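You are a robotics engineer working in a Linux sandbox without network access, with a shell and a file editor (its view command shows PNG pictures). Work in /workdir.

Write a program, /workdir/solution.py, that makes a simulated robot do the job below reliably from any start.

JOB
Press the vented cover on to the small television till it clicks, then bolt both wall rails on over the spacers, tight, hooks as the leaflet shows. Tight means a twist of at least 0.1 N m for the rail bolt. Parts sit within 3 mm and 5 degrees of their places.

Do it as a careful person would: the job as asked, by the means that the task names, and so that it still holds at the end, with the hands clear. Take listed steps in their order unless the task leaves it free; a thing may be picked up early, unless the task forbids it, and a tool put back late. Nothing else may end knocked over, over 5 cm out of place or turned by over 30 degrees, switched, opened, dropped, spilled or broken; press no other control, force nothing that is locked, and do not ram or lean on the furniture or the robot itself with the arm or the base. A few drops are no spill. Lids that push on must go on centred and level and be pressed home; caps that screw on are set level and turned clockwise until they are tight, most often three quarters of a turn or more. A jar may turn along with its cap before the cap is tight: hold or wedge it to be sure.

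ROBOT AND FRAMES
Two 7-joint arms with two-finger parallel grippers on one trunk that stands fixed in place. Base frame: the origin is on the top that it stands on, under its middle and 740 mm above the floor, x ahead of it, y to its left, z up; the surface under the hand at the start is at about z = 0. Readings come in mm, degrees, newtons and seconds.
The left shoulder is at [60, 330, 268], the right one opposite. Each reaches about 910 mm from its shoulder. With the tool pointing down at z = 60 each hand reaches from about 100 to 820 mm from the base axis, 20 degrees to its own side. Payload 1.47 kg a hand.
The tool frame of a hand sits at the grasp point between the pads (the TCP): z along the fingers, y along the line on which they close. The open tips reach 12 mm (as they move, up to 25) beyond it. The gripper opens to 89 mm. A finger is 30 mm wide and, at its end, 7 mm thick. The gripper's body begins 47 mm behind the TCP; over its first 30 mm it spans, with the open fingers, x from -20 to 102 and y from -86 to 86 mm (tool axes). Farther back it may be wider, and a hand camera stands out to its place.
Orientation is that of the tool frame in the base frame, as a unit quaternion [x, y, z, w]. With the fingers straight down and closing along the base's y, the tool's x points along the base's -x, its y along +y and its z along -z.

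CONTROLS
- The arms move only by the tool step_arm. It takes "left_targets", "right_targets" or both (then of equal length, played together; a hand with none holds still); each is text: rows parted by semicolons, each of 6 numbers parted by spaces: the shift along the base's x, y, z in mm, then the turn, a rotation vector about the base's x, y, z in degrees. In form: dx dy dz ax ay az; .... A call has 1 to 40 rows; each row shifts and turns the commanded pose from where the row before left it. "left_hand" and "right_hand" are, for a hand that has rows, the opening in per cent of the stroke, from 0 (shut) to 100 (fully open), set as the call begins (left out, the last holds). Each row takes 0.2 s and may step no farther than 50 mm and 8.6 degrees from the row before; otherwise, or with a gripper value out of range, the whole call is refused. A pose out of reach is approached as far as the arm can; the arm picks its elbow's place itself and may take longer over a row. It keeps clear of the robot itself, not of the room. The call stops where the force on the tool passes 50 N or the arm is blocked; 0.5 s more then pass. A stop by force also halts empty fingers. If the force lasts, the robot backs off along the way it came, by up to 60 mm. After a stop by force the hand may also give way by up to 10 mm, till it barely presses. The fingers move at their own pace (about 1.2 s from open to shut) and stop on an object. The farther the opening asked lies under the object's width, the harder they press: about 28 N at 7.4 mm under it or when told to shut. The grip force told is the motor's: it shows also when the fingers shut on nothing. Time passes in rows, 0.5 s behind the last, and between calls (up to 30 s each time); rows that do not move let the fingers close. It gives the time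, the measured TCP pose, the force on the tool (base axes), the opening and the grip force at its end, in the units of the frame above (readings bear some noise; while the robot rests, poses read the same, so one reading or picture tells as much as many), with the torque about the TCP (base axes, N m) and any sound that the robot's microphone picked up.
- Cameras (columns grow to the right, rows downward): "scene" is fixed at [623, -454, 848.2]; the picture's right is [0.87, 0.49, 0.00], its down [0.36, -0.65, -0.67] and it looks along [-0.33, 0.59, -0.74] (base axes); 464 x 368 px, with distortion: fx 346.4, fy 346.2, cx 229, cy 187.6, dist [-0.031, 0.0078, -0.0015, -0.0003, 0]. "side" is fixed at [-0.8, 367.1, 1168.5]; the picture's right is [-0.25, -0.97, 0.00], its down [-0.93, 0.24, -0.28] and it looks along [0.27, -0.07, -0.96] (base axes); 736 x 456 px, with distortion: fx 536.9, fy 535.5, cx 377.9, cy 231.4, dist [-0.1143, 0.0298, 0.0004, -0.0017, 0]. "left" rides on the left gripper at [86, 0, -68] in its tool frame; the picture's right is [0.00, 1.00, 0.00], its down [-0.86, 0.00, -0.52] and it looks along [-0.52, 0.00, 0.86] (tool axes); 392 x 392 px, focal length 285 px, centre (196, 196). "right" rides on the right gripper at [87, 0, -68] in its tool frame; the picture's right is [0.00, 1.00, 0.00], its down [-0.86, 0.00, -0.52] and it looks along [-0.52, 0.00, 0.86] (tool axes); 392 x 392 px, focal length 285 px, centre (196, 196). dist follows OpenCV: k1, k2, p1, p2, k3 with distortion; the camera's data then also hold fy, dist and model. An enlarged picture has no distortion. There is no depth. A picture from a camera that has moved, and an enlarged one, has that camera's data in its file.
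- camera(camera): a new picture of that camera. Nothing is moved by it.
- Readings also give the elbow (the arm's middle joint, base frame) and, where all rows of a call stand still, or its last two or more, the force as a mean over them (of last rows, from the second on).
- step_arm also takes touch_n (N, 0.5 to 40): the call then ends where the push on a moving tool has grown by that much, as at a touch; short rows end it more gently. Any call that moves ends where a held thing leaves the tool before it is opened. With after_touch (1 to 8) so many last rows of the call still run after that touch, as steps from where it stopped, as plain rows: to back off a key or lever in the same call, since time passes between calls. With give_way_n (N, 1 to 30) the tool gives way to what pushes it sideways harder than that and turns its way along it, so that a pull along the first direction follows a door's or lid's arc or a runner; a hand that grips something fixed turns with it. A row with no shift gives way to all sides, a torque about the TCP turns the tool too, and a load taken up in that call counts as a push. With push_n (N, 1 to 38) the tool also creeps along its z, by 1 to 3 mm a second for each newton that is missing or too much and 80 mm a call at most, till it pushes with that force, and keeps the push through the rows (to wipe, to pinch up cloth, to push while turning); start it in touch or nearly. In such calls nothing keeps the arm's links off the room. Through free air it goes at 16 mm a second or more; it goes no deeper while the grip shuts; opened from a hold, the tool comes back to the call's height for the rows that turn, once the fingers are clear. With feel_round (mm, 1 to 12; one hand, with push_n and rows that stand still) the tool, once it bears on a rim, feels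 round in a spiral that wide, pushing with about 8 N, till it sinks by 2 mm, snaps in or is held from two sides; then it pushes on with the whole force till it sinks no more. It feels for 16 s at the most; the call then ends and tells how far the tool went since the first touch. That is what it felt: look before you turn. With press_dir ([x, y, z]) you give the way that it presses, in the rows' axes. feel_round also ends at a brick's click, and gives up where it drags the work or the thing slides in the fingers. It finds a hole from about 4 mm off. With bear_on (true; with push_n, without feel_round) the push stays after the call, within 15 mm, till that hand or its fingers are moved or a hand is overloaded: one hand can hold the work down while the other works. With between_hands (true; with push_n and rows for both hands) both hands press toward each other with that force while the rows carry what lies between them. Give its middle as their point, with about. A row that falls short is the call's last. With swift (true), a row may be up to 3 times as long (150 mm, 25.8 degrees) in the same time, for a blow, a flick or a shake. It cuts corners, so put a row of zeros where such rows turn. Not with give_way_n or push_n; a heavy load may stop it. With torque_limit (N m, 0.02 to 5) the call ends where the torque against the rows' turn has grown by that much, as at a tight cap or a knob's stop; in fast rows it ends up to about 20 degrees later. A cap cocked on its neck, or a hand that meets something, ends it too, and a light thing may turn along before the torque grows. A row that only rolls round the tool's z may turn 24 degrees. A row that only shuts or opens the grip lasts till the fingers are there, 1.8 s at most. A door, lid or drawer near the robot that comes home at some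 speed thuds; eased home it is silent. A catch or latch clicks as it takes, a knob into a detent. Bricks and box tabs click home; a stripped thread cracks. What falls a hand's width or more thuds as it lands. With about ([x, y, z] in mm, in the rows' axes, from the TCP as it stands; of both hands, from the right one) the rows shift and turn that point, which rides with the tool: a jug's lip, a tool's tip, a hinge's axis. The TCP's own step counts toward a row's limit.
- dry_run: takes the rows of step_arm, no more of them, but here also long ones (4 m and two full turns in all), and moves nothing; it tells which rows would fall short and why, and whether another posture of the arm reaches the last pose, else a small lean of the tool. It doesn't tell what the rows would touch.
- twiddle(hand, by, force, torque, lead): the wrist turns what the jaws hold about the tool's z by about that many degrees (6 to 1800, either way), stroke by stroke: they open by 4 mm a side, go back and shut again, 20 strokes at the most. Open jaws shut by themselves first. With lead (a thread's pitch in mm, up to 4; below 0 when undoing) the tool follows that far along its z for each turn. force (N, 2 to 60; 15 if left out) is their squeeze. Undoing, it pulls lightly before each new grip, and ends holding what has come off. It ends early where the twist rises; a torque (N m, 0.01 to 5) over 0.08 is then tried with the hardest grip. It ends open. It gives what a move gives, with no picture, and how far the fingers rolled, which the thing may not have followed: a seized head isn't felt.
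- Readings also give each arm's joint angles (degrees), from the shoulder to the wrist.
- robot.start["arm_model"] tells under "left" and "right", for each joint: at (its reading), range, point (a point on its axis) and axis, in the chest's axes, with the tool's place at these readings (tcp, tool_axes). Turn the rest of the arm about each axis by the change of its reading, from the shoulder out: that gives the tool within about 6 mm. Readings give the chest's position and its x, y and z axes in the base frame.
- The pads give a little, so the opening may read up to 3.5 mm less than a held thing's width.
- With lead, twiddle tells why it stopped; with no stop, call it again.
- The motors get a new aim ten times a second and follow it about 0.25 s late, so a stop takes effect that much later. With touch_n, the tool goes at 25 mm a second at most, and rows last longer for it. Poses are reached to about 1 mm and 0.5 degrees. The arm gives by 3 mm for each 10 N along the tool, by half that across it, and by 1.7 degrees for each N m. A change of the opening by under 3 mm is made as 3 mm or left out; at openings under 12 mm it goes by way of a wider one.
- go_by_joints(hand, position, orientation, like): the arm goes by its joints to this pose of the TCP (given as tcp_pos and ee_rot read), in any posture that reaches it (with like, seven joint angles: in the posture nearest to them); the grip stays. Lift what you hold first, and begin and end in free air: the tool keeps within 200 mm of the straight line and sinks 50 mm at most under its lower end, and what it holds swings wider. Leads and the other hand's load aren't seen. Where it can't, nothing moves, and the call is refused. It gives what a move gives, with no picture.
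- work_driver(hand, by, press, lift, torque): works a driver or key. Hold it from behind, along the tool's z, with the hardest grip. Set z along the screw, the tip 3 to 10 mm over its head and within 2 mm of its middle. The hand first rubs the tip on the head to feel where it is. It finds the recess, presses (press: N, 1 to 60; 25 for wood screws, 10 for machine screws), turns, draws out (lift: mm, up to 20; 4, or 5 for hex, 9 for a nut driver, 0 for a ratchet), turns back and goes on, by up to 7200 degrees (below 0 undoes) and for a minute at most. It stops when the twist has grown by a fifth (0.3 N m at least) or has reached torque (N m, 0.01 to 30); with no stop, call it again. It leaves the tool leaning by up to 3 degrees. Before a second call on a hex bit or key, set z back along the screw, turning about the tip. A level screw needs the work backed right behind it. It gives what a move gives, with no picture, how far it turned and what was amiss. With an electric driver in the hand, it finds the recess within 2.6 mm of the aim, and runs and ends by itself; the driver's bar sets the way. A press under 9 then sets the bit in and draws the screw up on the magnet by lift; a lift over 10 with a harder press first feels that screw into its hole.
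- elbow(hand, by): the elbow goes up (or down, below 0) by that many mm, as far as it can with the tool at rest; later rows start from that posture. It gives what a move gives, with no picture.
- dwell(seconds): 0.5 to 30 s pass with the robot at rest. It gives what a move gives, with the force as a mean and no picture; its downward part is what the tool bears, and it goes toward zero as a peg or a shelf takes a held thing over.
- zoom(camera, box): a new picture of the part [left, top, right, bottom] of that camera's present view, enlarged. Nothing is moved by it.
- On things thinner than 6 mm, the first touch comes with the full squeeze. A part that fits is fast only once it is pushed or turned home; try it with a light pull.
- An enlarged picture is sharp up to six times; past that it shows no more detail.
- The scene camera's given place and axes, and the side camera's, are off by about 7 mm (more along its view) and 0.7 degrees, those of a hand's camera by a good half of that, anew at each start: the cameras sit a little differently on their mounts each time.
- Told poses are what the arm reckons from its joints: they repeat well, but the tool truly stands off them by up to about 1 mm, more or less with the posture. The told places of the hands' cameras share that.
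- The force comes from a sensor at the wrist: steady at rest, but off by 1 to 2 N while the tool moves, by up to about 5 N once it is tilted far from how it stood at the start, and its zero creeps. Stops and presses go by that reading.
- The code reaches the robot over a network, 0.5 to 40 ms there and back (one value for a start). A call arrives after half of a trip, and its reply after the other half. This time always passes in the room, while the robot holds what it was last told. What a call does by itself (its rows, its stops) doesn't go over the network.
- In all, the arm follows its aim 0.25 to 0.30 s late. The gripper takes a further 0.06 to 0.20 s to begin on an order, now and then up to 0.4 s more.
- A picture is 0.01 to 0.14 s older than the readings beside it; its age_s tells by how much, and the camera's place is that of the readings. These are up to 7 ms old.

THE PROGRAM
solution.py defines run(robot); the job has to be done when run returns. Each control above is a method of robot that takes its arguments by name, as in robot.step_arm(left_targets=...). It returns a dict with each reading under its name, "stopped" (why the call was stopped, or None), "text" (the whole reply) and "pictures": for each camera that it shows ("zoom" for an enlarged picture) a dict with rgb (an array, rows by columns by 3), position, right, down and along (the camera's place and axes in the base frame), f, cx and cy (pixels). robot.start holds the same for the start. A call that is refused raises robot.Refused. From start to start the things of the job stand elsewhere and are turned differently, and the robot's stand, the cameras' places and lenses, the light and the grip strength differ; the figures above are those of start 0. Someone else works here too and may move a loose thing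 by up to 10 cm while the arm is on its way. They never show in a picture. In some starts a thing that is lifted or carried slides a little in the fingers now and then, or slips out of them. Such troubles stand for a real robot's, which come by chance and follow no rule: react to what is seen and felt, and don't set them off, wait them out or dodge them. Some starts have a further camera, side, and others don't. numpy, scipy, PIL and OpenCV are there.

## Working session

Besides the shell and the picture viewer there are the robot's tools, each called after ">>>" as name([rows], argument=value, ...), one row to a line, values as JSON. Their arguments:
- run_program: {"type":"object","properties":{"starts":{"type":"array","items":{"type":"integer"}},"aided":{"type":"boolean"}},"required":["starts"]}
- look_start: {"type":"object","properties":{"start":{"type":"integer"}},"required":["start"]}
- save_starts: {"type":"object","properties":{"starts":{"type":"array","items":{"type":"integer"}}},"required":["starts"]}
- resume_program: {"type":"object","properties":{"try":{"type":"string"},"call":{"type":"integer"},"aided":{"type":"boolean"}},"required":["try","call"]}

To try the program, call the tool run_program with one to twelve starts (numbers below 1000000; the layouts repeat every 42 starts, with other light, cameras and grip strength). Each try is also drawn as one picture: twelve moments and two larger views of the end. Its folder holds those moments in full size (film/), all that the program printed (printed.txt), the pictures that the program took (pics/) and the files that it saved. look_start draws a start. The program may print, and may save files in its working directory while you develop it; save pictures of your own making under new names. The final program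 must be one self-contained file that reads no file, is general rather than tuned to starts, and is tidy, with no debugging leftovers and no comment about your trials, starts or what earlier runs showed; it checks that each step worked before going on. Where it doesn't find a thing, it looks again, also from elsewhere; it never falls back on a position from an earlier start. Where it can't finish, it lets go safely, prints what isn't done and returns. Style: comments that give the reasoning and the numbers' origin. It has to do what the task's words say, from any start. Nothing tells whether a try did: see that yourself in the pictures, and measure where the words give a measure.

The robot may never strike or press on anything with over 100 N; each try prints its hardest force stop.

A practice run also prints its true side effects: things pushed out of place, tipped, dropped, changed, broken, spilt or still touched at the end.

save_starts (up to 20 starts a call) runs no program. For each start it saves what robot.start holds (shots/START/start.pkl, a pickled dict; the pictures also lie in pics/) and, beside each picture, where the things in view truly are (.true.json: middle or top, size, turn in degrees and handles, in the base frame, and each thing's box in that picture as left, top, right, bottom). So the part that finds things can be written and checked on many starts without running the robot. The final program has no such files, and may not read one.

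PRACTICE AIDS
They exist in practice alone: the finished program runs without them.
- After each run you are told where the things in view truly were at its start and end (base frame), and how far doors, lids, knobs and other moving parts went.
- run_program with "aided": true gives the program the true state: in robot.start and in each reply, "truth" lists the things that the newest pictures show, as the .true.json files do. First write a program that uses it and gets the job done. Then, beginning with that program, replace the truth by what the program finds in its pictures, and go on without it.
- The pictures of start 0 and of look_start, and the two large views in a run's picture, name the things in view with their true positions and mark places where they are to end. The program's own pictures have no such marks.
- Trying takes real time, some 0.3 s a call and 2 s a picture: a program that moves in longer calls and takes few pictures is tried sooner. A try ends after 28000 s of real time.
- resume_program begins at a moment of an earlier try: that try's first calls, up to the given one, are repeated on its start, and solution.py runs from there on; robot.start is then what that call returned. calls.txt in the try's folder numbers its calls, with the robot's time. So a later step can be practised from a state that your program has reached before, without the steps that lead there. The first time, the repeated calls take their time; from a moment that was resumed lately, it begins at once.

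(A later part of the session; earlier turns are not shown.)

```bash
cd /workdir && cat src/p0_head.py src/p1_geom.py src/p2_arm.py
```

```text
"""Fit the vented cover, four spacers, two wall rails and four bolts to a small television.

The order is the leaflet's: cover (pressed till it snaps), spacers, rails with their hooks toward
the top of the set, bolts, and last the electric driver, which then goes back into its block.

All is found with the two hand cameras, which are first calibrated on the television's four brass
bosses. Each part is measured before it is gripped, again in the fingers, and again where it ends.

Units are mm, degrees and newtons. Sizes of parts and furniture were measured in camera pictures;
those of the hand and its limits come from the robot's description.
"""
from contextlib import suppress
from dataclasses import dataclass, field, replace
from itertools import product

import cv2
import numpy as np
from scipy import ndimage
from scipy.optimize import least_squares
from scipy.sparse.csgraph import dijkstra
from scipy.spatial.transform import Rotation


class Trouble(Exception):
    """A step did not work; the caller may try it another way."""


class Shifted(Trouble):
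    """The set is not where it was measured."""


class Missing(Trouble):
    """A part has been looked for everywhere in vain."""


# ------------------------------------------------------------------------------------ geometry

UP = np.array([0.0, 0.0, 1.0])


def norm(v):
    return np.linalg.norm(v, axis=-1)


def wrap(degrees, period=360.0):
    return (degrees + period / 2) % period - period / 2


def bearing(v):
    return np.degrees(np.arctan2(v[..., 1], v[..., 0]))


def spin(axis, degrees):
    """Rotation matrices about a unit axis, one for each angle."""
    k = np.cross(np.eye(3), axis)
    a = np.radians(np.asarray(degrees, float))[..., None, None]
    return np.eye(3) + np.sin(a) * k + (1 - np.cos(a)) * (k @ k)


def down(yaw, pitch=0.0):
    """Tool axes with the fingers down and the camera looking toward `yaw`.

    The fingers always close level. A positive pitch raises the camera over them.
    """
    return spin(UP, yaw) @ spin([0, 1, 0], pitch) @ np.diag([-1.0, 1.0, -1.0])


def grid(*axes):
    """All combinations of the given values, one column for each axis."""
    return [a.ravel() for a in np.meshgrid(*axes, indexing="ij")]


@dataclass
class Pose:
    p: np.ndarray
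    R: np.ndarray = field(default_factory=lambda: np.eye(3))

    def __post_init__(self):
        self.p = np.array(self.p, float)

    def __call__(self, points):
        return np.asarray(points, float) @ self.R.T + self.p

    def __mul__(self, other):
        return Pose(self(other.p), self.R @ other.R)

    def inverse(self):
        return Pose(-self.p @ self.R, self.R.T)

    def shifted(self, by):
        return Pose(self.p + by, self.R)

    @property
    def yaw(self):
        return float(bearing(self.R[:, 0]))

    @property
    def tilt(self):
        return float(np.degrees(np.arccos(np.clip(self.R[2, 2], -1, 1))))


def nudge(v):
    """A pose from a shift and a rotation vector in degrees."""
    return Pose(v[:3], Rotation.from_rotvec(np.transpose(v[3:6]), degrees=True).as_matrix())


def level(x, y, z=0.0, yaw=0.0):
    return Pose([x, y, z], spin(UP, yaw))


def match(points, places):
    """The level pose that takes points as near as can be to their places."""
    a, b = points @ [1, 1j, 0], places @ [1, 1j, 0]
    turn = np.angle(np.vdot(a - a.mean(), b - b.mean()))
    shift = b.mean() - a.mean() * np.exp(1j * turn)
    return level(shift.real, shift.imag, 0, np.degrees(turn))


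def turn_between(start, end):
    """The rotation vector, in degrees, that takes one set of axes to another."""
    return Rotation.from_matrix(end @ start.T).as_rotvec(degrees=True)


# ---------------------------------------------------------------------------- arm and hand model

STROKE = 88.8
SHUT = 0.5              # an opening under this has nothing in it
CAMERA_PLACE = np.array([86.7, 0.0, -68.2])
CAMERA_AXES = np.array([[0, 1, 0], [-0.856, 0, -0.517], [-0.517, 0, 0.856]]).T
WRIST_REACH = 645.0     # shoulder to wrist is 649 with the elbow straight, where control is poor
JOINT_MARGIN = 4.0


def finger_reach(opening):
    """How far the tips stand beyond the TCP: 12 open, 25 shut, as they swing on 55 mm links."""
    return np.sqrt(55.0**2 - (35.5 - (STROKE - opening) / 2) ** 2) - 30.0


def hand_balls(opening):
    """The hand as balls (x, y, z, radius) in the tool frame; the first 32 are the fingers."""
    tip, half = finger_reach(opening), opening / 2
    balls = [(x, s * (half + 3.5), tip - back, 3.5)
             for s in (-1, 1) for back in (3.5, 10) for x in np.linspace(-11.5, 11.5, 5)]
    balls += [(x, s * (half + 7.5), tip - back, 7)
              for s in (-1, 1) for back in (18, 30) for x in (-8.5, 0, 8.5)]
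    for s in (-1, 1):
        balls += [(0, s * (half + 10), tip - 48, 16), (0, s * (half + 22), -48, 20),
                  (0, s * 18, -85, 40), (0, s * 18, -120, 40)]
    balls += [(-25, 0, -105, 28), (*CAMERA_PLACE, 24), (58, 0, -100, 20),
              (0, 0, -170, 50), (0, 0, -215, 55)]
    return np.array(balls)


class Chain:
    """Kinematics of one arm, for many postures at once."""

    def __init__(self, start, side):
        model = start["arm_model"][side]
        chest = Pose(start["chest position"], np.array(start["chest axes"]).T)
        self.zero = np.array(model["at"])
        self.low, self.high = np.array(model["range"]).T
        self.low[1] = -75.0     # leaning back farther folds the hand on to the shoulder
        self.points = chest(model["point"])
        self.axes = np.array(model["axis"]) @ chest.R.T
        self.axes /= norm(self.axes)[:, None]
        self.tool = chest * Pose(model["tcp"], np.array(model["tool_axes"]).T)
        self.shoulder = self.points[1]

    def forward(self, q):
        """Tool places and axes, and each joint's point and axis."""
        q = np.atleast_2d(q)
        R, t = np.tile(np.eye(3), (len(q), 1, 1)), np.zeros((len(q), 3))
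        points, axes = [], []
        for i in range(7):
            points.append(R @ self.points[i] + t)
            axes.append(R @ self.axes[i])
            R = R @ spin(self.axes[i], q[:, i] - self.zero[i])
            t = points[i] - R @ self.points[i]
        return R @ self.tool.p + t, R @ self.tool.R, np.stack(points, 1), np.stack(axes, 1)

    def pose(self, q):
        p, R, _, _ = self.forward(q)
        return Pose(p[0], R[0])

    def solve(self, p, R, q, rounds=25):
        """Damped least squares from q, the way the arm's own controller moves; (q, reached)."""
        q = np.array(np.atleast_2d(q))
        low, high = self.low + JOINT_MARGIN, self.high - JOINT_MARGIN
        free = np.ones_like(q)
        for _ in range(rounds):
            tcp, axes, points, joints = self.forward(q)
            # 200 mm for a radian weighs a turn like the shift that it gives the wrist.
            miss = np.c_[p - tcp, 100 * np.cross(axes, R, axis=-2).sum(-1)]
            if norm(miss).max() < 0.05:
                break
            J = np.concatenate([np.cross(joints, tcp[:, None] - points), 200 * joints], -1)
            push = np.linalg.solve((J * free[..., None]).mT @ J + 60 * np.eye(6), miss[..., None])
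            wish = np.degrees(J @ push)[..., 0]
            step = wish * free
            q = np.clip(q + step * (20 / np.maximum(20, abs(step).max(1)))[:, None], low, high)
            free = np.where((q <= low) & (wish < 0) | (q >= high) & (wish > 0), 0.0, 1.0)
        facing = (axes * R).sum((-1, -2)) > 2.9
        return q, (norm(miss) < 0.5) & facing & (norm(points[:, 4] - self.shoulder) < WRIST_REACH)

    def postures(self, p, R, swivel=0.0):
        """Solve from a plain elbow-up posture that faces each target, the elbow swung aside."""
        q = np.tile([0.0, -10.0, swivel, 120.0, 0.0, 70.0, 0.0], (len(p), 1))
        wrist = p - 150 * R[..., 2]
        ahead = self.forward(q[0])[0][0] - self.shoulder
        q[:, 0] = wrap(bearing(wrist - self.shoulder) - bearing(ahead)) * self.axes[0, 2]
        _, axes, _, joints = self.forward(q)
        roll = np.arctan2((np.cross(axes[..., 1], R[..., 1]) * joints[:, 6]).sum(-1),
                          (axes[..., 1] * R[..., 1]).sum(-1))
        q[:, 6] = np.degrees(roll)
        return self.solve(p, R, q)

    def strain(self, q):
        """A cost that grows near the joints' ends, with a twisted arm and at full stretch."""
        room = np.minimum(q - self.low, self.high - q)
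        stretch = norm(self.forward(q)[2][:, 4] - self.shoulder)
        return ((np.maximum(0, 18 - room) ** 2).sum(-1) / 100 + abs(q[:, [2, 4]]).sum(-1) / 80
                + np.maximum(0, stretch - WRIST_REACH + 30) / 15)

    def balls(self, q, hand):
        """Centres and radii of the balls that stand for the hand and, last six, the links."""
        tcp, axes, points, _ = self.forward(q)
        shoulder, elbow, wrist = points[:, 1], points[:, 3], points[:, 4]
        links = [(2 * shoulder + elbow) / 3, (shoulder + 2 * elbow) / 3, elbow,
                 (2 * elbow + wrist) / 3, (elbow + 2 * wrist) / 3, wrist]
        centres = np.concatenate([hand[:, :3] @ axes.mT + tcp[:, None], np.stack(links, 1)], 1)
        return centres, np.r_[hand[:, 3], 80, 80, 115, 75, 70, 90]


def prism(centre, yaw, half_x, half_y, top, rounding=0.0):
    """An obstacle that stands on the table: a box, or with `rounding` a cylinder."""
    return [centre[0], centre[1], yaw, half_x, half_y, rounding, top]


def prism_gaps(points, prisms):
    """The distance from each point to the nearest prism, negative inside."""
    x, y, yaw, half_x, half_y, rounding, top = np.array(prisms, np.float32).T
    px, py, pz = np.moveaxis(points.astype(np.float32), -1, 0)[..., None]
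    c, s = np.cos(np.radians(yaw)), np.sin(np.radians(yaw))
    u = abs((px - x) * c + (py - y) * s) - half_x
    v = abs((py - y) * c - (px - x) * s) - half_y
    aside = np.hypot(np.maximum(u, 0), np.maximum(v, 0)) + np.minimum(np.maximum(u, v), 0) - rounding
    above = pz - top
    outside = np.hypot(np.maximum(aside, 0), np.maximum(above, 0))
    return (outside + np.minimum(np.maximum(aside, above), 0)).min(-1)


def ball_gaps(points, balls):
    return (norm(points[..., None, :] - balls[:, :3]) - balls[:, 3]).min(-1)


# ----------------------------------------------------------------------------------- the things

# Each kind as solids (x, y, half length, half width, rounding, bottom, top) in its own frame, whose
# origin is the middle of its underside. x runs from the cover's label to its vents, along a rail
# to its hook and along the blocks. The driver's origin is its tip.
SHAPES = {
    "cover": [(0, 0, 80, 85, 0, 0, 23), (5, 0, 35, 18, 0, 23, 39)],
    "spacer": [(0, 0, 0, 0, 8, 0, 14)],
    "rail": [(0, 0, 100, 16.9, 0, 0, 2), (0, -16, 99.9, 1, 0, 0.1, 12), (0, 16, 99.9, 1, 0, 0.1, 12),
             (90, 0, 10, 15, 0, 24, 26), (99, 0, 0.9, 14.9, 0, 1, 25)],
    "bolt": [(0, 0, 0, 0, 3, 0, 22), (0, 0, 0, 0, 5.5, 22, 26)],
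    "driver": [(0, 0, 21, 21, 0, 90, 220), (0, 0, 8, 34, 0, 95, 110), (0, 0, 0, 0, 4, 0, 90)],
    "tool block": [(0, 0, 53, 35, 0, 0, 70)],
    "bolt block": [(0, 0, 68, 16, 0, 0, 18)],
}
BOSS_TOP = 55.0
BOSSES = np.array([[-50, -50, 0], [50, -50, 0], [-50, 50, 0], [50, 50, 0]], float)
DRIVER_TOP = 226.0      # as it stands in its block, its tip 6 mm over the bench
TRANSIT_GAP = 20.0
STILL = np.zeros(6)


@dataclass(eq=False)
class Thing:
    kind: str
    pose: Pose
    shape: list = None
    fitted: bool = False
    certain: bool = False                           # told by a close-up, which outranks wide views
    on_set: bool = False                            # fallen on to the set or its mat
    votes: int = 0                                  # signs seen that a rail's hook is at this end

    def __post_init__(self):
        self.shape = self.shape or SHAPES[self.kind]

    @property
    def small(self):
        return self.kind in ("spacer", "bolt")

    @property
    def toppled(self):
        return self.pose.tilt > 45

    def solids(self, count=24):
        """The corners of each of its convex solids, in its own frame."""
        a = (np.arange(count) + 0.5) * 2 * np.pi / count
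        round_ = np.c_[np.cos(a), np.sin(a)]
        return [np.unique([(*p, z) for p in np.sign(round_) * (length, width) + rounding * round_ + (x, y)
                           for z in (bottom, top)], axis=0)
                for x, y, length, width, rounding, bottom, top in self.shape]

    def points(self):
        """Its corners and the points half way between them, close enough to test for a collision."""
        return np.concatenate([np.unique((s[:, None] + s).reshape(-1, 3) / 2, axis=0) for s in self.solids(4)])

    def middle(self):
        return self.pose([0, 0, max(solid[-1] for solid in self.shape) / 2])

    def prisms(self):
        if self.pose.tilt > 5:
            corners = self.pose(np.concatenate(self.solids()))
            return [prism(self.middle(), 0, 0, 0, corners[:, 2].max(), norm((corners - self.middle())[:, :2]).max())]
        return [prism(self.pose([x, y, 0]), self.pose.yaw, length, width, self.pose.p[2] + top, rounding)
                for x, y, length, width, rounding, _, top in self.shape]


class Room:
    """What the arms have to keep clear of."""

    def __init__(self):
        self.tv = None      # on the table under the middle of the bosses, x toward the set's top
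        self.things = []
        self.surveyed = False
        # The mast between the arms leans back from a clamp at the origin and carries a camera.
        self.mast = np.array([(-0.25 * (z - 120), 0, z, 25) for z in range(120, 760, 40)]
                             + [(-150, 0, 800, 110)])

    def furniture(self):
        prisms = [prism((0, 0), 0, 0, 0, 50, 57), prism((0, 0), 0, 0, 0, 130, 40)]     # the clamp
        if self.tv is None:     # the driver or the leaflet could be anywhere ahead
            return prisms + [prism((600, 0), 0, 200, 900, 270)]
        # (x, y, half depth, half width, top) from the set: its mat, its rim, back and bay, the
        # leaflet leaning back in four steps, the wall behind the bench and the shelf to its left.
        boxes = [(10, 0, 150, 240, 7), (7, 0, 136, 217, 22), (9, 0, 120, 202, 34), (0, 0, 84, 88, BOSS_TOP)]
        boxes += [(210 + 48 * i, 0, 26, 215, 67 * (i + 1)) for i in range(4)]
        boxes += [(500, 0, 100, 2000, 2000), (-400, 940, 410, 250, 2000)]
        return prisms + [prism(self.tv([x, y, 0]), self.tv.yaw, a, b, top) for x, y, a, b, top in boxes]

    def on_bench(self, points, margin=0.0):
        """Which of these points are over the bench top, which is 1210 mm wide, the set midway."""
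        x, y, _ = np.moveaxis(self.tv.inverse()(points), -1, 0)
        return (abs(y) < 605 - margin) & (x < 360 - margin) & (points[..., 0] > -40 + margin)

    def prisms(self, ignore=()):
        prisms = self.furniture() + [p for t in self.things if t not in ignore for p in t.prisms()]
        if self.tv and not self.surveyed:   # the driver could stand anywhere beside the set
            prisms += [prism(self.tv([200, side * 450, 0]), self.tv.yaw, 160, 180, 230) for side in (-1, 1)]
        return prisms


# ------------------------------------------------------------------------------------- the arms

class Link:
    """Passes calls to the robot and keeps its newest readings."""

    def __init__(self, robot):
        self.robot = robot
        self.readings = dict(robot.start)

    def __call__(self, control, **arguments):
        try:
            reply = getattr(self.robot, control)(**arguments)
        except self.robot.Refused as refusal:
            raise Trouble(f"{control} was refused: {refusal}") from refusal
        self.readings.update(reply)
        return reply


class Arm:
    def __init__(self, link, side, room):
        self.link, self.side, self.room = link, side, room
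        self.chain = Chain(link.robot.start, side)
        self.base = self.chain.shoulder * [1, 1, 0]
        self.other = None
        self.aim = self.pose            # the commanded pose, from which rows count
        self.camera_error = np.zeros(6)
        self.held = None                # the thing in the fingers
        self.grip = None                # and its pose in the tool frame
        self.width = None               # the opening with which it was taken
        self.home = None                # and where it was taken from
        self.parked = False

    def read(self, name):
        return np.array(self.link.readings[f"{self.side}_{name}"], float)

    @property
    def pose(self):
        return Pose(self.read("tcp_pos"), Rotation.from_quat(self.read("ee_rot")).as_matrix())

    @property
    def q(self):
        return self.read("joint angles")

    @property
    def opening(self):
        return float(self.read("opening"))

    @property
    def load(self):
        """Where the held thing is."""
        return self.pose * self.grip

    def fingertips(self):
        """The height of the fingers' lowest point."""
        fingers = hand_balls(self.opening)[:32]
        return (self.pose(fingers[:, :3])[:, 2] - fingers[:, 3]).min()

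    # Clearance and routes

    def column(self):
        return [prism(self.base, 0, 0, 0, 14, 64), prism(self.base, 0, 0, 0, 230, 47)]

    def body(self):
        """The whole arm as balls, where it is now."""
        centres, radii = self.chain.balls(self.q, hand_balls(self.opening)[32:])
        return np.c_[centres[0], radii + 25]

    def gaps(self, q, opening=None, ignore=(), snug=False, with_other=True):
        """For each posture the least gap between arm, hand or load and anything else.

        With `snug` the hand is at work: its load may touch, and the fingers' gaps count sixfold.
        """
        hand = hand_balls(self.opening if opening is None else opening)
        if self.held and not snug:
            corners = self.grip(self.held.points())
            hand = np.r_[hand, np.c_[corners, np.zeros(len(corners))]]
        centres, radii = self.chain.balls(q, hand)
        prisms = self.room.prisms([self.held, *ignore]) + self.other.column()
        gap = prism_gaps(centres, prisms)
        # The robot refuses ways that come near the other shoulder and the arm folded over it.
        far = np.r_[self.room.mast, [(*(self.other.chain.shoulder + z * UP), 170) for z in (0, 120, 240)]]
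        far = np.r_[far, self.other.body()] if with_other else far
        gap[:, 32:] = np.minimum(gap[:, 32:], ball_gaps(centres[:, 32:], far))
        gap[:, 32:] = np.minimum(gap[:, 32:], centres[:, 32:, 2])
        own = np.minimum(prism_gaps(centres[:, :-6], self.column()),
                         norm(centres[:, :-6] - self.chain.shoulder) - 85)
        own[:, 32:] -= 14       # the robot keeps its camera some 20 mm off its own body
        # Its fingers it keeps 78 mm off the column's axis, which begins 55 mm over the bench.
        axis = self.base + np.clip(centres[:, :32, 2:], 55, 268) * UP
        own[:, :32] = np.minimum(own[:, :32], norm(centres[:, :32] - axis) - 78)
        gap[:, :-6] = np.minimum(gap[:, :-6], own)
        gap -= radii
        gap[:, :32] *= 6 if snug else 1
        return gap.min(1)

    def postures(self, p, R, swivels=(0, -50, 50), least_gap=6.0, **clearance):
        """The best posture for each pose and its cost, which is infinite where there is none."""
        best, costs = np.zeros((len(p), 7)), np.full(len(p), np.inf)
        for swivel in swivels:
            todo = np.flatnonzero(costs > 1.0)
            if not len(todo):
                break
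            q, reached = self.chain.postures(p[todo], R[todo], swivel)
            todo, q = todo[reached], q[reached]
            if len(todo):
                gap = self.gaps(q, with_other=False, **clearance)
                cost = np.where(gap > least_gap, self.chain.strain(q) + np.maximum(0, 30 - gap) / 10, np.inf)
                better = cost < costs[todo]
                best[todo[better]], costs[todo[better]] = q[better], cost[better]
        return best, costs

    def is_free(self, start, end, need):
        steps = int(abs(end - start).max() / 2.5) + 2
        return self.gaps(np.linspace(start, end, steps)).min() >= need

    def route(self, goal):
        """Postures that lead to `goal`, by way of raised ones where the straight way is not free."""
        ends = np.array([self.q, goal])
        needs = np.minimum(TRANSIT_GAP, self.gaps(ends) - 2)
        if self.is_free(*ends, needs.min()):
            return [goal]
        tcp, axes, _, _ = self.chain.forward(ends)
        end, rise, pull = grid([0, 1], [50, 120, 220], [0, 0.3, -0.4])
        raised = tcp[end] + rise[:, None] * UP + pull[:, None] * (self.base - tcp[end]) * [1, 1, 0]
        near, near_ok = self.chain.solve(raised, axes[end], ends[end])
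        share, j2, j4 = grid(np.linspace(0, 1, 4), [-45, -20, 5], [100, 125, 145])
        between = ends[0] + share[:, None] * (ends[1] - ends[0])
        between[:, 1:6] = np.c_[j2, 0 * j2, j4, 0 * j2, 180 - j4 - j2]   # fingers down
        nodes = np.r_[near[near_ok], between]
        nodes = np.r_[ends, nodes[self.gaps(nodes) > TRANSIT_GAP]]
        needs = np.r_[needs, np.full(len(nodes) - 2, TRANSIT_GAP)]
        lengths = norm((nodes[:, None] - nodes) * [1, 1.5, 1, 1, 0.6, 0.6, 0.2]) + 20
        lengths[0, 1] = lengths[1, 0] = np.inf
        free = set()
        for _ in range(300):
            distance, before = dijkstra(lengths, indices=1, return_predecessors=True)
            if np.isinf(distance[0]):
                break
            path = [0]
            while path[-1] != 1:
                path.append(before[path[-1]])
            for a, b in zip(path, path[1:]):
                if (a, b) not in free and not self.is_free(nodes[a], nodes[b], min(needs[[a, b]])):
                    lengths[a, b] = lengths[b, a] = np.inf
                    break
                free.add((a, b))
            else:
                return list(nodes[path[1:]])
        raise Trouble(f"the {self.side} arm has no free way")

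    # Moves

    def travel(self, goal):
        """Go to a posture through free air, in pieces short enough to stay on the checked line."""
        self.parked = False
        for waypoint in self.route(goal):
            pieces = int(abs(waypoint - self.q)[:6].max() / 60) + 1
            for q in np.linspace(self.q, waypoint, pieces + 1)[1:]:
                pose = self.chain.pose(q)
                reply = self.link("go_by_joints", hand=self.side, position=pose.p.tolist(), like=q.tolist(),
                                  orientation=Rotation.from_matrix(pose.R).as_quat().tolist())
                self.aim = self.pose if reply["stopped"] else pose
                if reply["stopped"]:
                    raise Trouble(f"the {self.side} arm was stopped: {reply['stopped']}")

    def targets(self, rows):
        return {f"{self.side}_targets": ";".join(" ".join(f"{v:.3f}" for v in row) for row in rows)}

    def step(self, rows, opening=None, **options):
        """Play rows of step_arm and keep track of the commanded pose."""
        self.parked = False
        if opening is not None:
            options[f"{self.side}_hand"] = float(np.clip(100 * opening / STROKE, 0, 100))
        reply = self.link("step_arm", **self.targets(rows), **options)
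        total = np.sum(rows, 0)
        self.aim = Pose(self.aim.p + total[:3], nudge(total).R @ self.aim.R)
        if reply["stopped"] or "push_n" in options or "out of reach" in reply["text"]:
            self.aim = self.pose
        return reply

    def rows_to(self, target, stride):
        whole = np.r_[target.p - self.aim.p, turn_between(self.aim.R, target.R)]
        count = int(min(38, max(norm(whole[:3]) / stride, norm(whole[3:]) / 8) + 1))
        return [whole / count] * count

    def can_move(self, target):
        return "would fall short" not in self.link("dry_run", **self.targets(self.rows_to(target, 15)))["text"]

    def move(self, target, stride=35.0, **options):
        """Go straight to a pose, by `stride` mm a row at most, and come to rest there."""
        return self.step(self.rows_to(target, stride) + [STILL], **options)

    def settle(self, target, within=0.4):
        """Go to a pose and trim what friction in the joints leaves, which is up to 0.7 mm."""
        self.move(target)
        for gain in (0.8, 0.6, 0.4, 0.4):
            miss = target.p - self.pose.p
            if norm(miss[:2]) < within and abs(miss[2]) < 1.5:
                return
            self.move(self.aim.shifted(gain * miss))
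        if norm(target.p - self.pose.p) > 2:
            raise Trouble(f"the {self.side} hand does not get to its place")

    def rise(self, height, **options):
        return self.move(self.aim.shifted(height * UP), **options)

    def press(self, force, **options):
        return self.step([STILL] * 4, push_n=force, press_dir=[0, 0, -1], **options)

    def set_opening(self, opening):
        return self.step([STILL], opening)

    def park(self):
        """Fold the arm up high, turned as far from the middle of the bench as the shelf allows."""
        if self.parked:
            return
        turns = np.array([75.0, 50, 25, 0]) * np.sign(self.base[1])
        if self.room.tv is None and self.side == "left":
            turns = turns[-1:]      # the shelf's place is not known yet
        q, costs = self.postures(self.base + spin(UP, turns) @ [250, 0, 450], down(turns + 180), [0])
        self.travel(q[np.argmin(costs - abs(turns) / 100)])
        self.parked = True

    # Pictures

    def camera(self, tool=None):
        """The camera's pose (x right, y down, z along its view) for a tool pose."""
        return (tool or self.pose) * Pose(CAMERA_PLACE, CAMERA_AXES) * nudge(self.camera_error)

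    def picture(self, box):
        data = self.link("zoom", camera=self.side, box=[int(v) for v in box])["pictures"]["zoom"]
        # The picture's axes are told to more digits than the tool's quaternion.
        u, _, vt = np.linalg.svd(np.array([data["right"], data["down"], data["along"]]).T @ CAMERA_AXES.T)
        tool = Pose(self.read("tcp_pos"), u @ vt)
        centre = np.array([data["cx"], data["cy"]]) - 0.5       # told for pixel corners
        return Shot(data["rgb"].astype(np.float32), data["f"], centre, tool, self.camera(tool), self.opening)

    def look(self, target, width):
        """An enlarged picture of about `width` mm round a point."""
        x, y, depth = self.camera().inverse()(target)
        half = int(np.clip(FOCAL * width / depth / 2, 33, PICTURE / 2))     # sharp up to six times
        corner = np.clip(np.round(FOCAL * np.array([x, y]) / depth + PICTURE / 2 - half), 0, PICTURE - 2 * half)
        return self.picture([*corner, *(corner + 2 * half)])

    def panorama(self):
        """The whole view at twice the resolution, put together from its quarters."""
        if not self.held and self.opening < 80:
            self.set_opening(STROKE)
        half = PICTURE // 2
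        shots = [self.picture([x, y, x + half, y + half]) for y in (0, half) for x in (0, half)]
        # Each quarter has an exposure of its own, so match them along their seams.
        a, b, c, d = (shot.rgb for shot in shots)
        upper = np.hstack([a, b * a[:, -2:].sum() / b[:, :2].sum()])
        lower = np.hstack([c, d * c[:, -2:].sum() / d[:, :2].sum()])
        return replace(shots[0], rgb=np.vstack([upper, lower * upper[-2:].sum() / lower[:2].sum()]))


def viewpoints(target, distance, yaw, pitch):
    """Tool places and axes from which the camera looks at a point."""
    R = down(yaw, pitch)
    return target - R @ CAMERA_PLACE - (R @ CAMERA_AXES[:, 2]) * np.asarray(distance)[..., None], R
```

```bash
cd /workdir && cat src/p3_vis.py
```

```text
# --------------------------------------------------------------------------------------- vision

PICTURE = 392
FOCAL = 284.6


@dataclass
class Shot:
    rgb: np.ndarray
    f: float
    centre: np.ndarray
    tool: Pose
    camera: Pose
    opening: float

    def project(self, points):
        v = (points - self.camera.p) @ self.camera.R
        return self.f * v[..., :2] / np.maximum(v[..., 2:], 1e-3) + self.centre

    def on_plane(self, pixels, z):
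        """Where the rays through these pixels meet the level plane at height z."""
        flat = (np.asarray(pixels, float) - self.centre) / self.f
        rays = np.concatenate([flat, np.ones_like(flat[..., :1])], -1) @ self.camera.R.T
        return self.camera.p + rays * ((z - self.camera.p[2]) / np.minimum(rays[..., 2:], -1e-3))

    def pixel_size(self, points):
        return norm(points - self.camera.p) / self.f

    def shows(self, points, border=3):
        pixels = self.project(points)
        return ((pixels > border) & (pixels < len(self.rgb) - 1 - border)).all(-1)

    def is_behind_finger(self, point):
        fingers, ray = hand_balls(self.opening)[:40], point - self.camera.p
        return (norm(np.cross(self.tool(fingers[:, :3]) - self.camera.p, ray / norm(ray))) < fingers[:, 3] + 4).any()

    def sample(self, pixels, image=None):
        """The picture's values at these pixels, NaN outside it."""
        image = self.rgb if image is None else image
        return cv2.remap(image, np.clip(pixels, -9, 9999).astype(np.float32), None, cv2.INTER_LINEAR,
                         borderValue=(np.nan,) * 3)

    def showing(self, image):
        """The same view with a one-channel image in place of its colours."""
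        return replace(self, rgb=np.dstack([image] * 3).astype(np.float32))

    def plan(self, frame, half, cell, image=None):
        """The level plane of `frame` as seen from straight above, and each cell's place."""
        steps = np.arange(-half, half + cell / 2, cell)
        places = frame(np.stack(np.meshgrid(steps, steps, [0.0], indexing="ij"), -1)[:, :, 0])
        return self.sample(self.project(places), image), places


# An outline is an array of edge points: place, tangent and polarity. Tangents run anticlockwise
# round a patch that is lighter (+1) or darker (-1) than its surroundings, or just different (0).

def circle(radius, centre, polarity, count=40, arc=(0, 360)):
    a = np.radians(np.linspace(*arc, count, endpoint=False))
    c, s = np.cos(a), np.sin(a)
    return np.c_[radius * np.c_[c, s, 0 * a] + centre, -s, c, 0 * a, np.full(count, polarity)]


def line(start, end, polarity, count=12):
    along = np.subtract(end, start) / norm(np.subtract(end, start))
    return np.c_[np.linspace(start, end, count), np.tile([*along, polarity], (count, 1))]


def oblong(x, half_x, half_y, z, polarity, spacing=3.0):
    """The sides of a rectangle on the x axis, without its corners, which may be rounded."""
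    corners = np.array([(x + i * half_x, j * half_y, z) for i, j in ((1, -1), (1, 1), (-1, 1), (-1, -1))])
    return np.concatenate([line(0.8 * a + 0.2 * b, 0.2 * a + 0.8 * b, polarity, int(0.6 * norm(b - a) / spacing) + 2)
                           for a, b in zip(corners, np.roll(corners, -1, 0))])


def moved(outline, pose):
    return np.c_[pose(outline[:, :3]), outline[:, 3:6] @ pose.R.T, outline[:, 6]]


def pierced(outline, eye, depth):
    """The rim of a hole as seen from `eye`: where its wall shows, the lower edge bounds the view."""
    inward = np.cross(UP, outline[:, 3:6])
    outline = outline.copy()
    outline[:, 2] -= depth * (((eye - outline[:, :3]) * inward).sum(-1) > 0)
    return outline


def normals_in(shot, points, tangents):
    """Pixels of outline points and the outward normals there."""
    pixels = shot.project(points)
    along = shot.project(points + 0.1 * tangents) - pixels
    return pixels, along[..., ::-1] * [-1, 1] / (norm(along)[..., None] + 1e-9)


def contrast(shot, image, pixels, across, polarity):
    """The step in an image from outside to inside, zero where the picture ends."""
    step = shot.sample(pixels - across, image) - shot.sample(pixels + across, image)
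    return np.nan_to_num(np.where(polarity == 0, norm(step) / 1.7, polarity * step.mean(-1)))


def search(views, start, spans, grain):
    """Try all shifts and turns within `spans`, `grain` mm apart, for the clearest edges."""
    steps = grain * np.repeat([1, np.degrees(1 / norm(views[0][1][:, :3]).max())], 3)
    moves = np.column_stack(grid(*(np.linspace(-span, span, 2 * int(np.ceil(span / step)) + 1)
                                   for span, step in zip(spans, steps))))
    scores = -0.03 * norm(moves / np.maximum(spans, 1e-9))
    for shot, outline in views:
        band = max(1.5, 0.8 * grain / shot.pixel_size(start.p))
        image = np.log(cv2.GaussianBlur(shot.rgb, (0, 0), band / 2) + 10)
        for some in np.array_split(np.arange(len(moves)), len(moves) // 3000 + 1):
            R = (start.R @ nudge(moves[some].T).R).mT
            points = outline[:, :3] @ R + start(moves[some, None, :3])
            pixels, normals = normals_in(shot, points, outline[:, 3:6] @ R)
            # Many faint edges count for more than a few glaring ones.
            edges = np.tanh(contrast(shot, image, pixels, band * normals, outline[:, 6]) / 0.2)
            scores[some] += edges.mean(1) / len(views)
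    return moves[scores.argmax()]


def find_edges(shot, image, outline, reach):
    """Look `reach` mm to both sides of each outline point for the clearest edge.

    Gives the pixels found, the normals there, and which points found an edge.
    """
    pixels, normals = normals_in(shot, outline[:, :3], outline[:, 3:6])
    offsets = np.maximum(reach / shot.pixel_size(outline[:, :3]), 2.5)[:, None] * np.linspace(-1, 1, 41)
    line_up = pixels[:, None] + offsets[..., None] * normals[:, None]
    step = contrast(shot, image, line_up, 1.5 * normals[:, None], outline[:, 6:])
    best = (step * (1 - 0.5 * np.linspace(-1, 1, 41) ** 2))[:, 1:-1].argmax(1) + 1
    rows = np.arange(len(best))
    before, peak, after = (step[rows, best + k] for k in (-1, 0, 1))
    between = np.clip(0.5 * (after - before) / np.maximum(2 * peak - before - after, 1e-6), -1, 1)
    found = pixels + (offsets[rows, best] + between * (offsets[:, 1] - offsets[:, 0]))[:, None] * normals
    return found, normals, peak > 2 + 0.04 * shot.sample(found[None], image)[0].mean(-1)    # over the grain


def fit_views(views, start, spans, grain):
    """Move the outlines of (shot, outline) pairs on to the pictures' edges, all as one body.

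    Gives its pose and the share of points that agree. `spans` tells how far each of the shifts and
    turns in the outline's own frame may be off. One more unknown takes up the blur, which makes
    light patches grow.
    """
    images = [cv2.GaussianBlur(shot.rgb, (0, 0), 1.0) for shot, _ in views]
    size = np.concatenate([shot.pixel_size(start(outline[:, :3])) for shot, outline in views])
    polarity = np.concatenate([outline[:, 6] for _, outline in views])
    scales = np.r_[spans, 0.15]
    free = scales > 0

    def unpack(x):
        full = np.zeros(7)
        full[free] = x * scales[free]
        return start * nudge(full), full[6]

    def misses(x):
        pose, growth = unpack(x)
        expected = np.concatenate([shot.project(pose(outline[:, :3])) for shot, outline in views])
        return ((expected - pixels) * normals).sum(-1) * size + growth * polarity

    x = np.r_[search(views, start, spans, grain), 0][free] / scales[free]
    for reach in grain * np.array([1.5, 0.9, 0.6]):
        edges = [find_edges(shot, image, moved(outline, unpack(x)[0]), reach)
                 for (shot, outline), image in zip(views, images)]
        pixels, normals, clear = map(np.concatenate, zip(*edges))
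        scale = max(reach / 4, size.mean())
        x = least_squares(lambda x: np.r_[misses(x)[clear] / scale, x], x, loss="cauchy", max_nfev=12).x
    pose = unpack(x)[0]
    agree = clear & (abs(misses(x)) < np.maximum(0.35 * grain, 1.2 * size))
    in_view = sum(shot.shows(pose(outline[:, :3])).sum() for shot, outline in views)
    return pose, float(agree.sum() / max(in_view, len(agree) / 2))


def fit(shot, outline, start, spans, grain):
    return fit_views([(shot, outline)], start, spans, grain)


def radii(half, cell):
    steps = np.arange(-half, half + cell / 2, cell)
    return np.hypot(steps[:, None], steps)


def mean_over(image, mask):
    return cv2.filter2D(image, -1, mask.astype(np.float32) / mask.sum(), borderType=cv2.BORDER_REPLICATE)


def ring_scores(shot, frame, half, inner, outer, cell=0.7):
    """For each place round `frame`: how much lighter a ring is there than its middle and its rim.

    A mere hole has no `outer` radius, and a light spot no `inner` one.
    """
    view, places = shot.plan(frame, half, cell)
    light = np.log(np.nan_to_num(view @ [1, 1, -1], nan=60.0).clip(0) + 10)    # brass counts as light
    edge = outer or inner + 3
    r = radii(cell * np.ceil((edge + 3) / cell), cell)
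    ring = mean_over(light, (r > inner + 0.5) & (r < edge - 0.5))
    scores = [ring - mean_over(light, r < inner - 0.5)] if inner else []
    if outer:       # each quarter of the rim has to be darker, as it is not along a mere edge
        rim, offsets = (r > outer + 0.5) & (r < outer + 3), np.indices(r.shape) - len(r) // 2
        quarters = [mean_over(light, rim & (sign * o > abs(other))) for o, other in (offsets, offsets[::-1]) for sign in (-1, 1)]
        scores.append(2 * ring - np.max(quarters, 0) - np.mean(quarters, 0))
    return np.min(scores, 0), places


def find_ring(shot, place, inner, outer, reach):
    """The exact middle of such a ring within `reach` of a place, or None."""
    scores, places = ring_scores(shot, Pose(place), reach + 12, inner, outer, 0.35)
    scores[norm(places - place) > reach] = -1
    start = Pose(places.reshape(-1, 3)[scores.argmax()])
    # The light spot is a bolt's head, and its 1 mm chamfer may be lit or dark.
    outlines = [circle(inner, 0, -1)] if inner else [circle(outer - 1, 0, 1), circle(outer, -UP, 1)]
    pose, agreement = max((fit(shot, outline, start, [1.5, 1.5, 0, 0, 0, 0], 0.5) for outline in outlines),
                          key=lambda result: result[1])
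    note("  ring", round(agreement, 2), round(scores.max(), 2))
    return pose.p if agreement > 0.45 and scores.max() > 0.1 else None


def find_slot(shot, start):
    """The middles of a rail's slot and of the faint bore of the spacer under it, or None."""
    rim = pierced(oblong(0, 6, 3.5, 2, 1, 0.6), start.inverse()(shot.camera.p), 2)
    slot, slot_agrees = fit(shot, rim, start, [6, 4, 0, 0, 0, 0], 0.6)
    # The slot is hardly wider than the bore, of which only the two ends are sure to show.
    ends = np.r_[circle(3.2, 0, -1, 14, (-50, 57)), circle(3.2, 0, -1, 14, (130, 237))]
    bore, bore_agrees = fit(shot, ends, slot, [3.6, 1.6, 0, 0, 0, 0], 0.4)
    note("  slot", round(slot_agrees, 2), round(bore_agrees, 2), ((slot.p - bore.p) @ start.R)[:2].round(1))
    return (slot.p, bore.p) if slot_agrees > 0.55 and bore_agrees > 0.4 else None


def find_square(maps, places, yaws):
    """The best four scores, one from each map, that lie as the bosses do; gives their frame and mean."""
    cell = norm(places[1, 0] - places[0, 0])
    ahead = bearing(places[1, 0] - places[0, 0])
    maps = [ndimage.maximum_filter(np.clip(scores, 0, 0.6), 3) + 0.05 * scores for scores in maps]
    best = (-np.inf, None)
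    for yaw in yaws:
        offsets = np.round(BOSSES @ spin(UP, yaw).T / cell).astype(int)[:, :2]
        total = sum(ndimage.shift(scores, -offset, order=0) for scores, offset in zip(maps, offsets)) / 4
        at = np.unravel_index(total.argmax(), total.shape)
        if total[at] > best[0]:
            best = (total[at], level(*places[at], ahead + yaw))
    return best[1], best[0]


def find_board(shot):
    """The middle of the green circuit board in the set's open bay, or None."""
    view, places = shot.plan(level(350, 0, 45), 420, 3)
    red, green, blue = np.moveaxis(np.nan_to_num(view), -1, 0)
    share = ndimage.uniform_filter(((green > 1.2 * red + 3) & (green > blue)).astype(float), 27)
    if share.max() < 0.25:      # it is 62 by 125 mm and fills over half of this 81 mm window
        return None
    patches = ndimage.label(share > 0.6 * share.max())[0]
    return places[patches == patches.flat[share.argmax()]].mean(0)


BOSS = np.r_[circle(8.25, 0, 1), circle(2.6, 0, -1, 20)]


def calibrate(sightings, tv):
    """Fit the camera's mounting error and the bosses' place to (shot, boss, pixel) sightings."""
    def misses(x):
        bosses = (tv * level(x[6], x[7], BOSS_TOP + x[8], x[9]))(BOSSES)
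        errors = []
        for shot, boss, pixel in sightings:
            shot.camera = shot.tool * Pose(CAMERA_PLACE, CAMERA_AXES) * nudge(x)
            errors.append((shot.project(bosses[boss]) - pixel) * shot.pixel_size(bosses[boss]))
        # The mount is said to be off by about 4 mm, most along the view, and by 0.4 degrees.
        return np.r_[np.ravel(errors), 0.2 * x[:6] / [3, 3, 6, 0.4, 0.4, 0.4], 0.2 * x[8] / 0.3]

    result = least_squares(misses, np.zeros(10), loss="soft_l1", f_scale=0.3)
    x = result.x
    return x[:6], tv * level(x[6], x[7], 0, x[9]), float(np.sqrt(np.mean(result.fun**2)))
```

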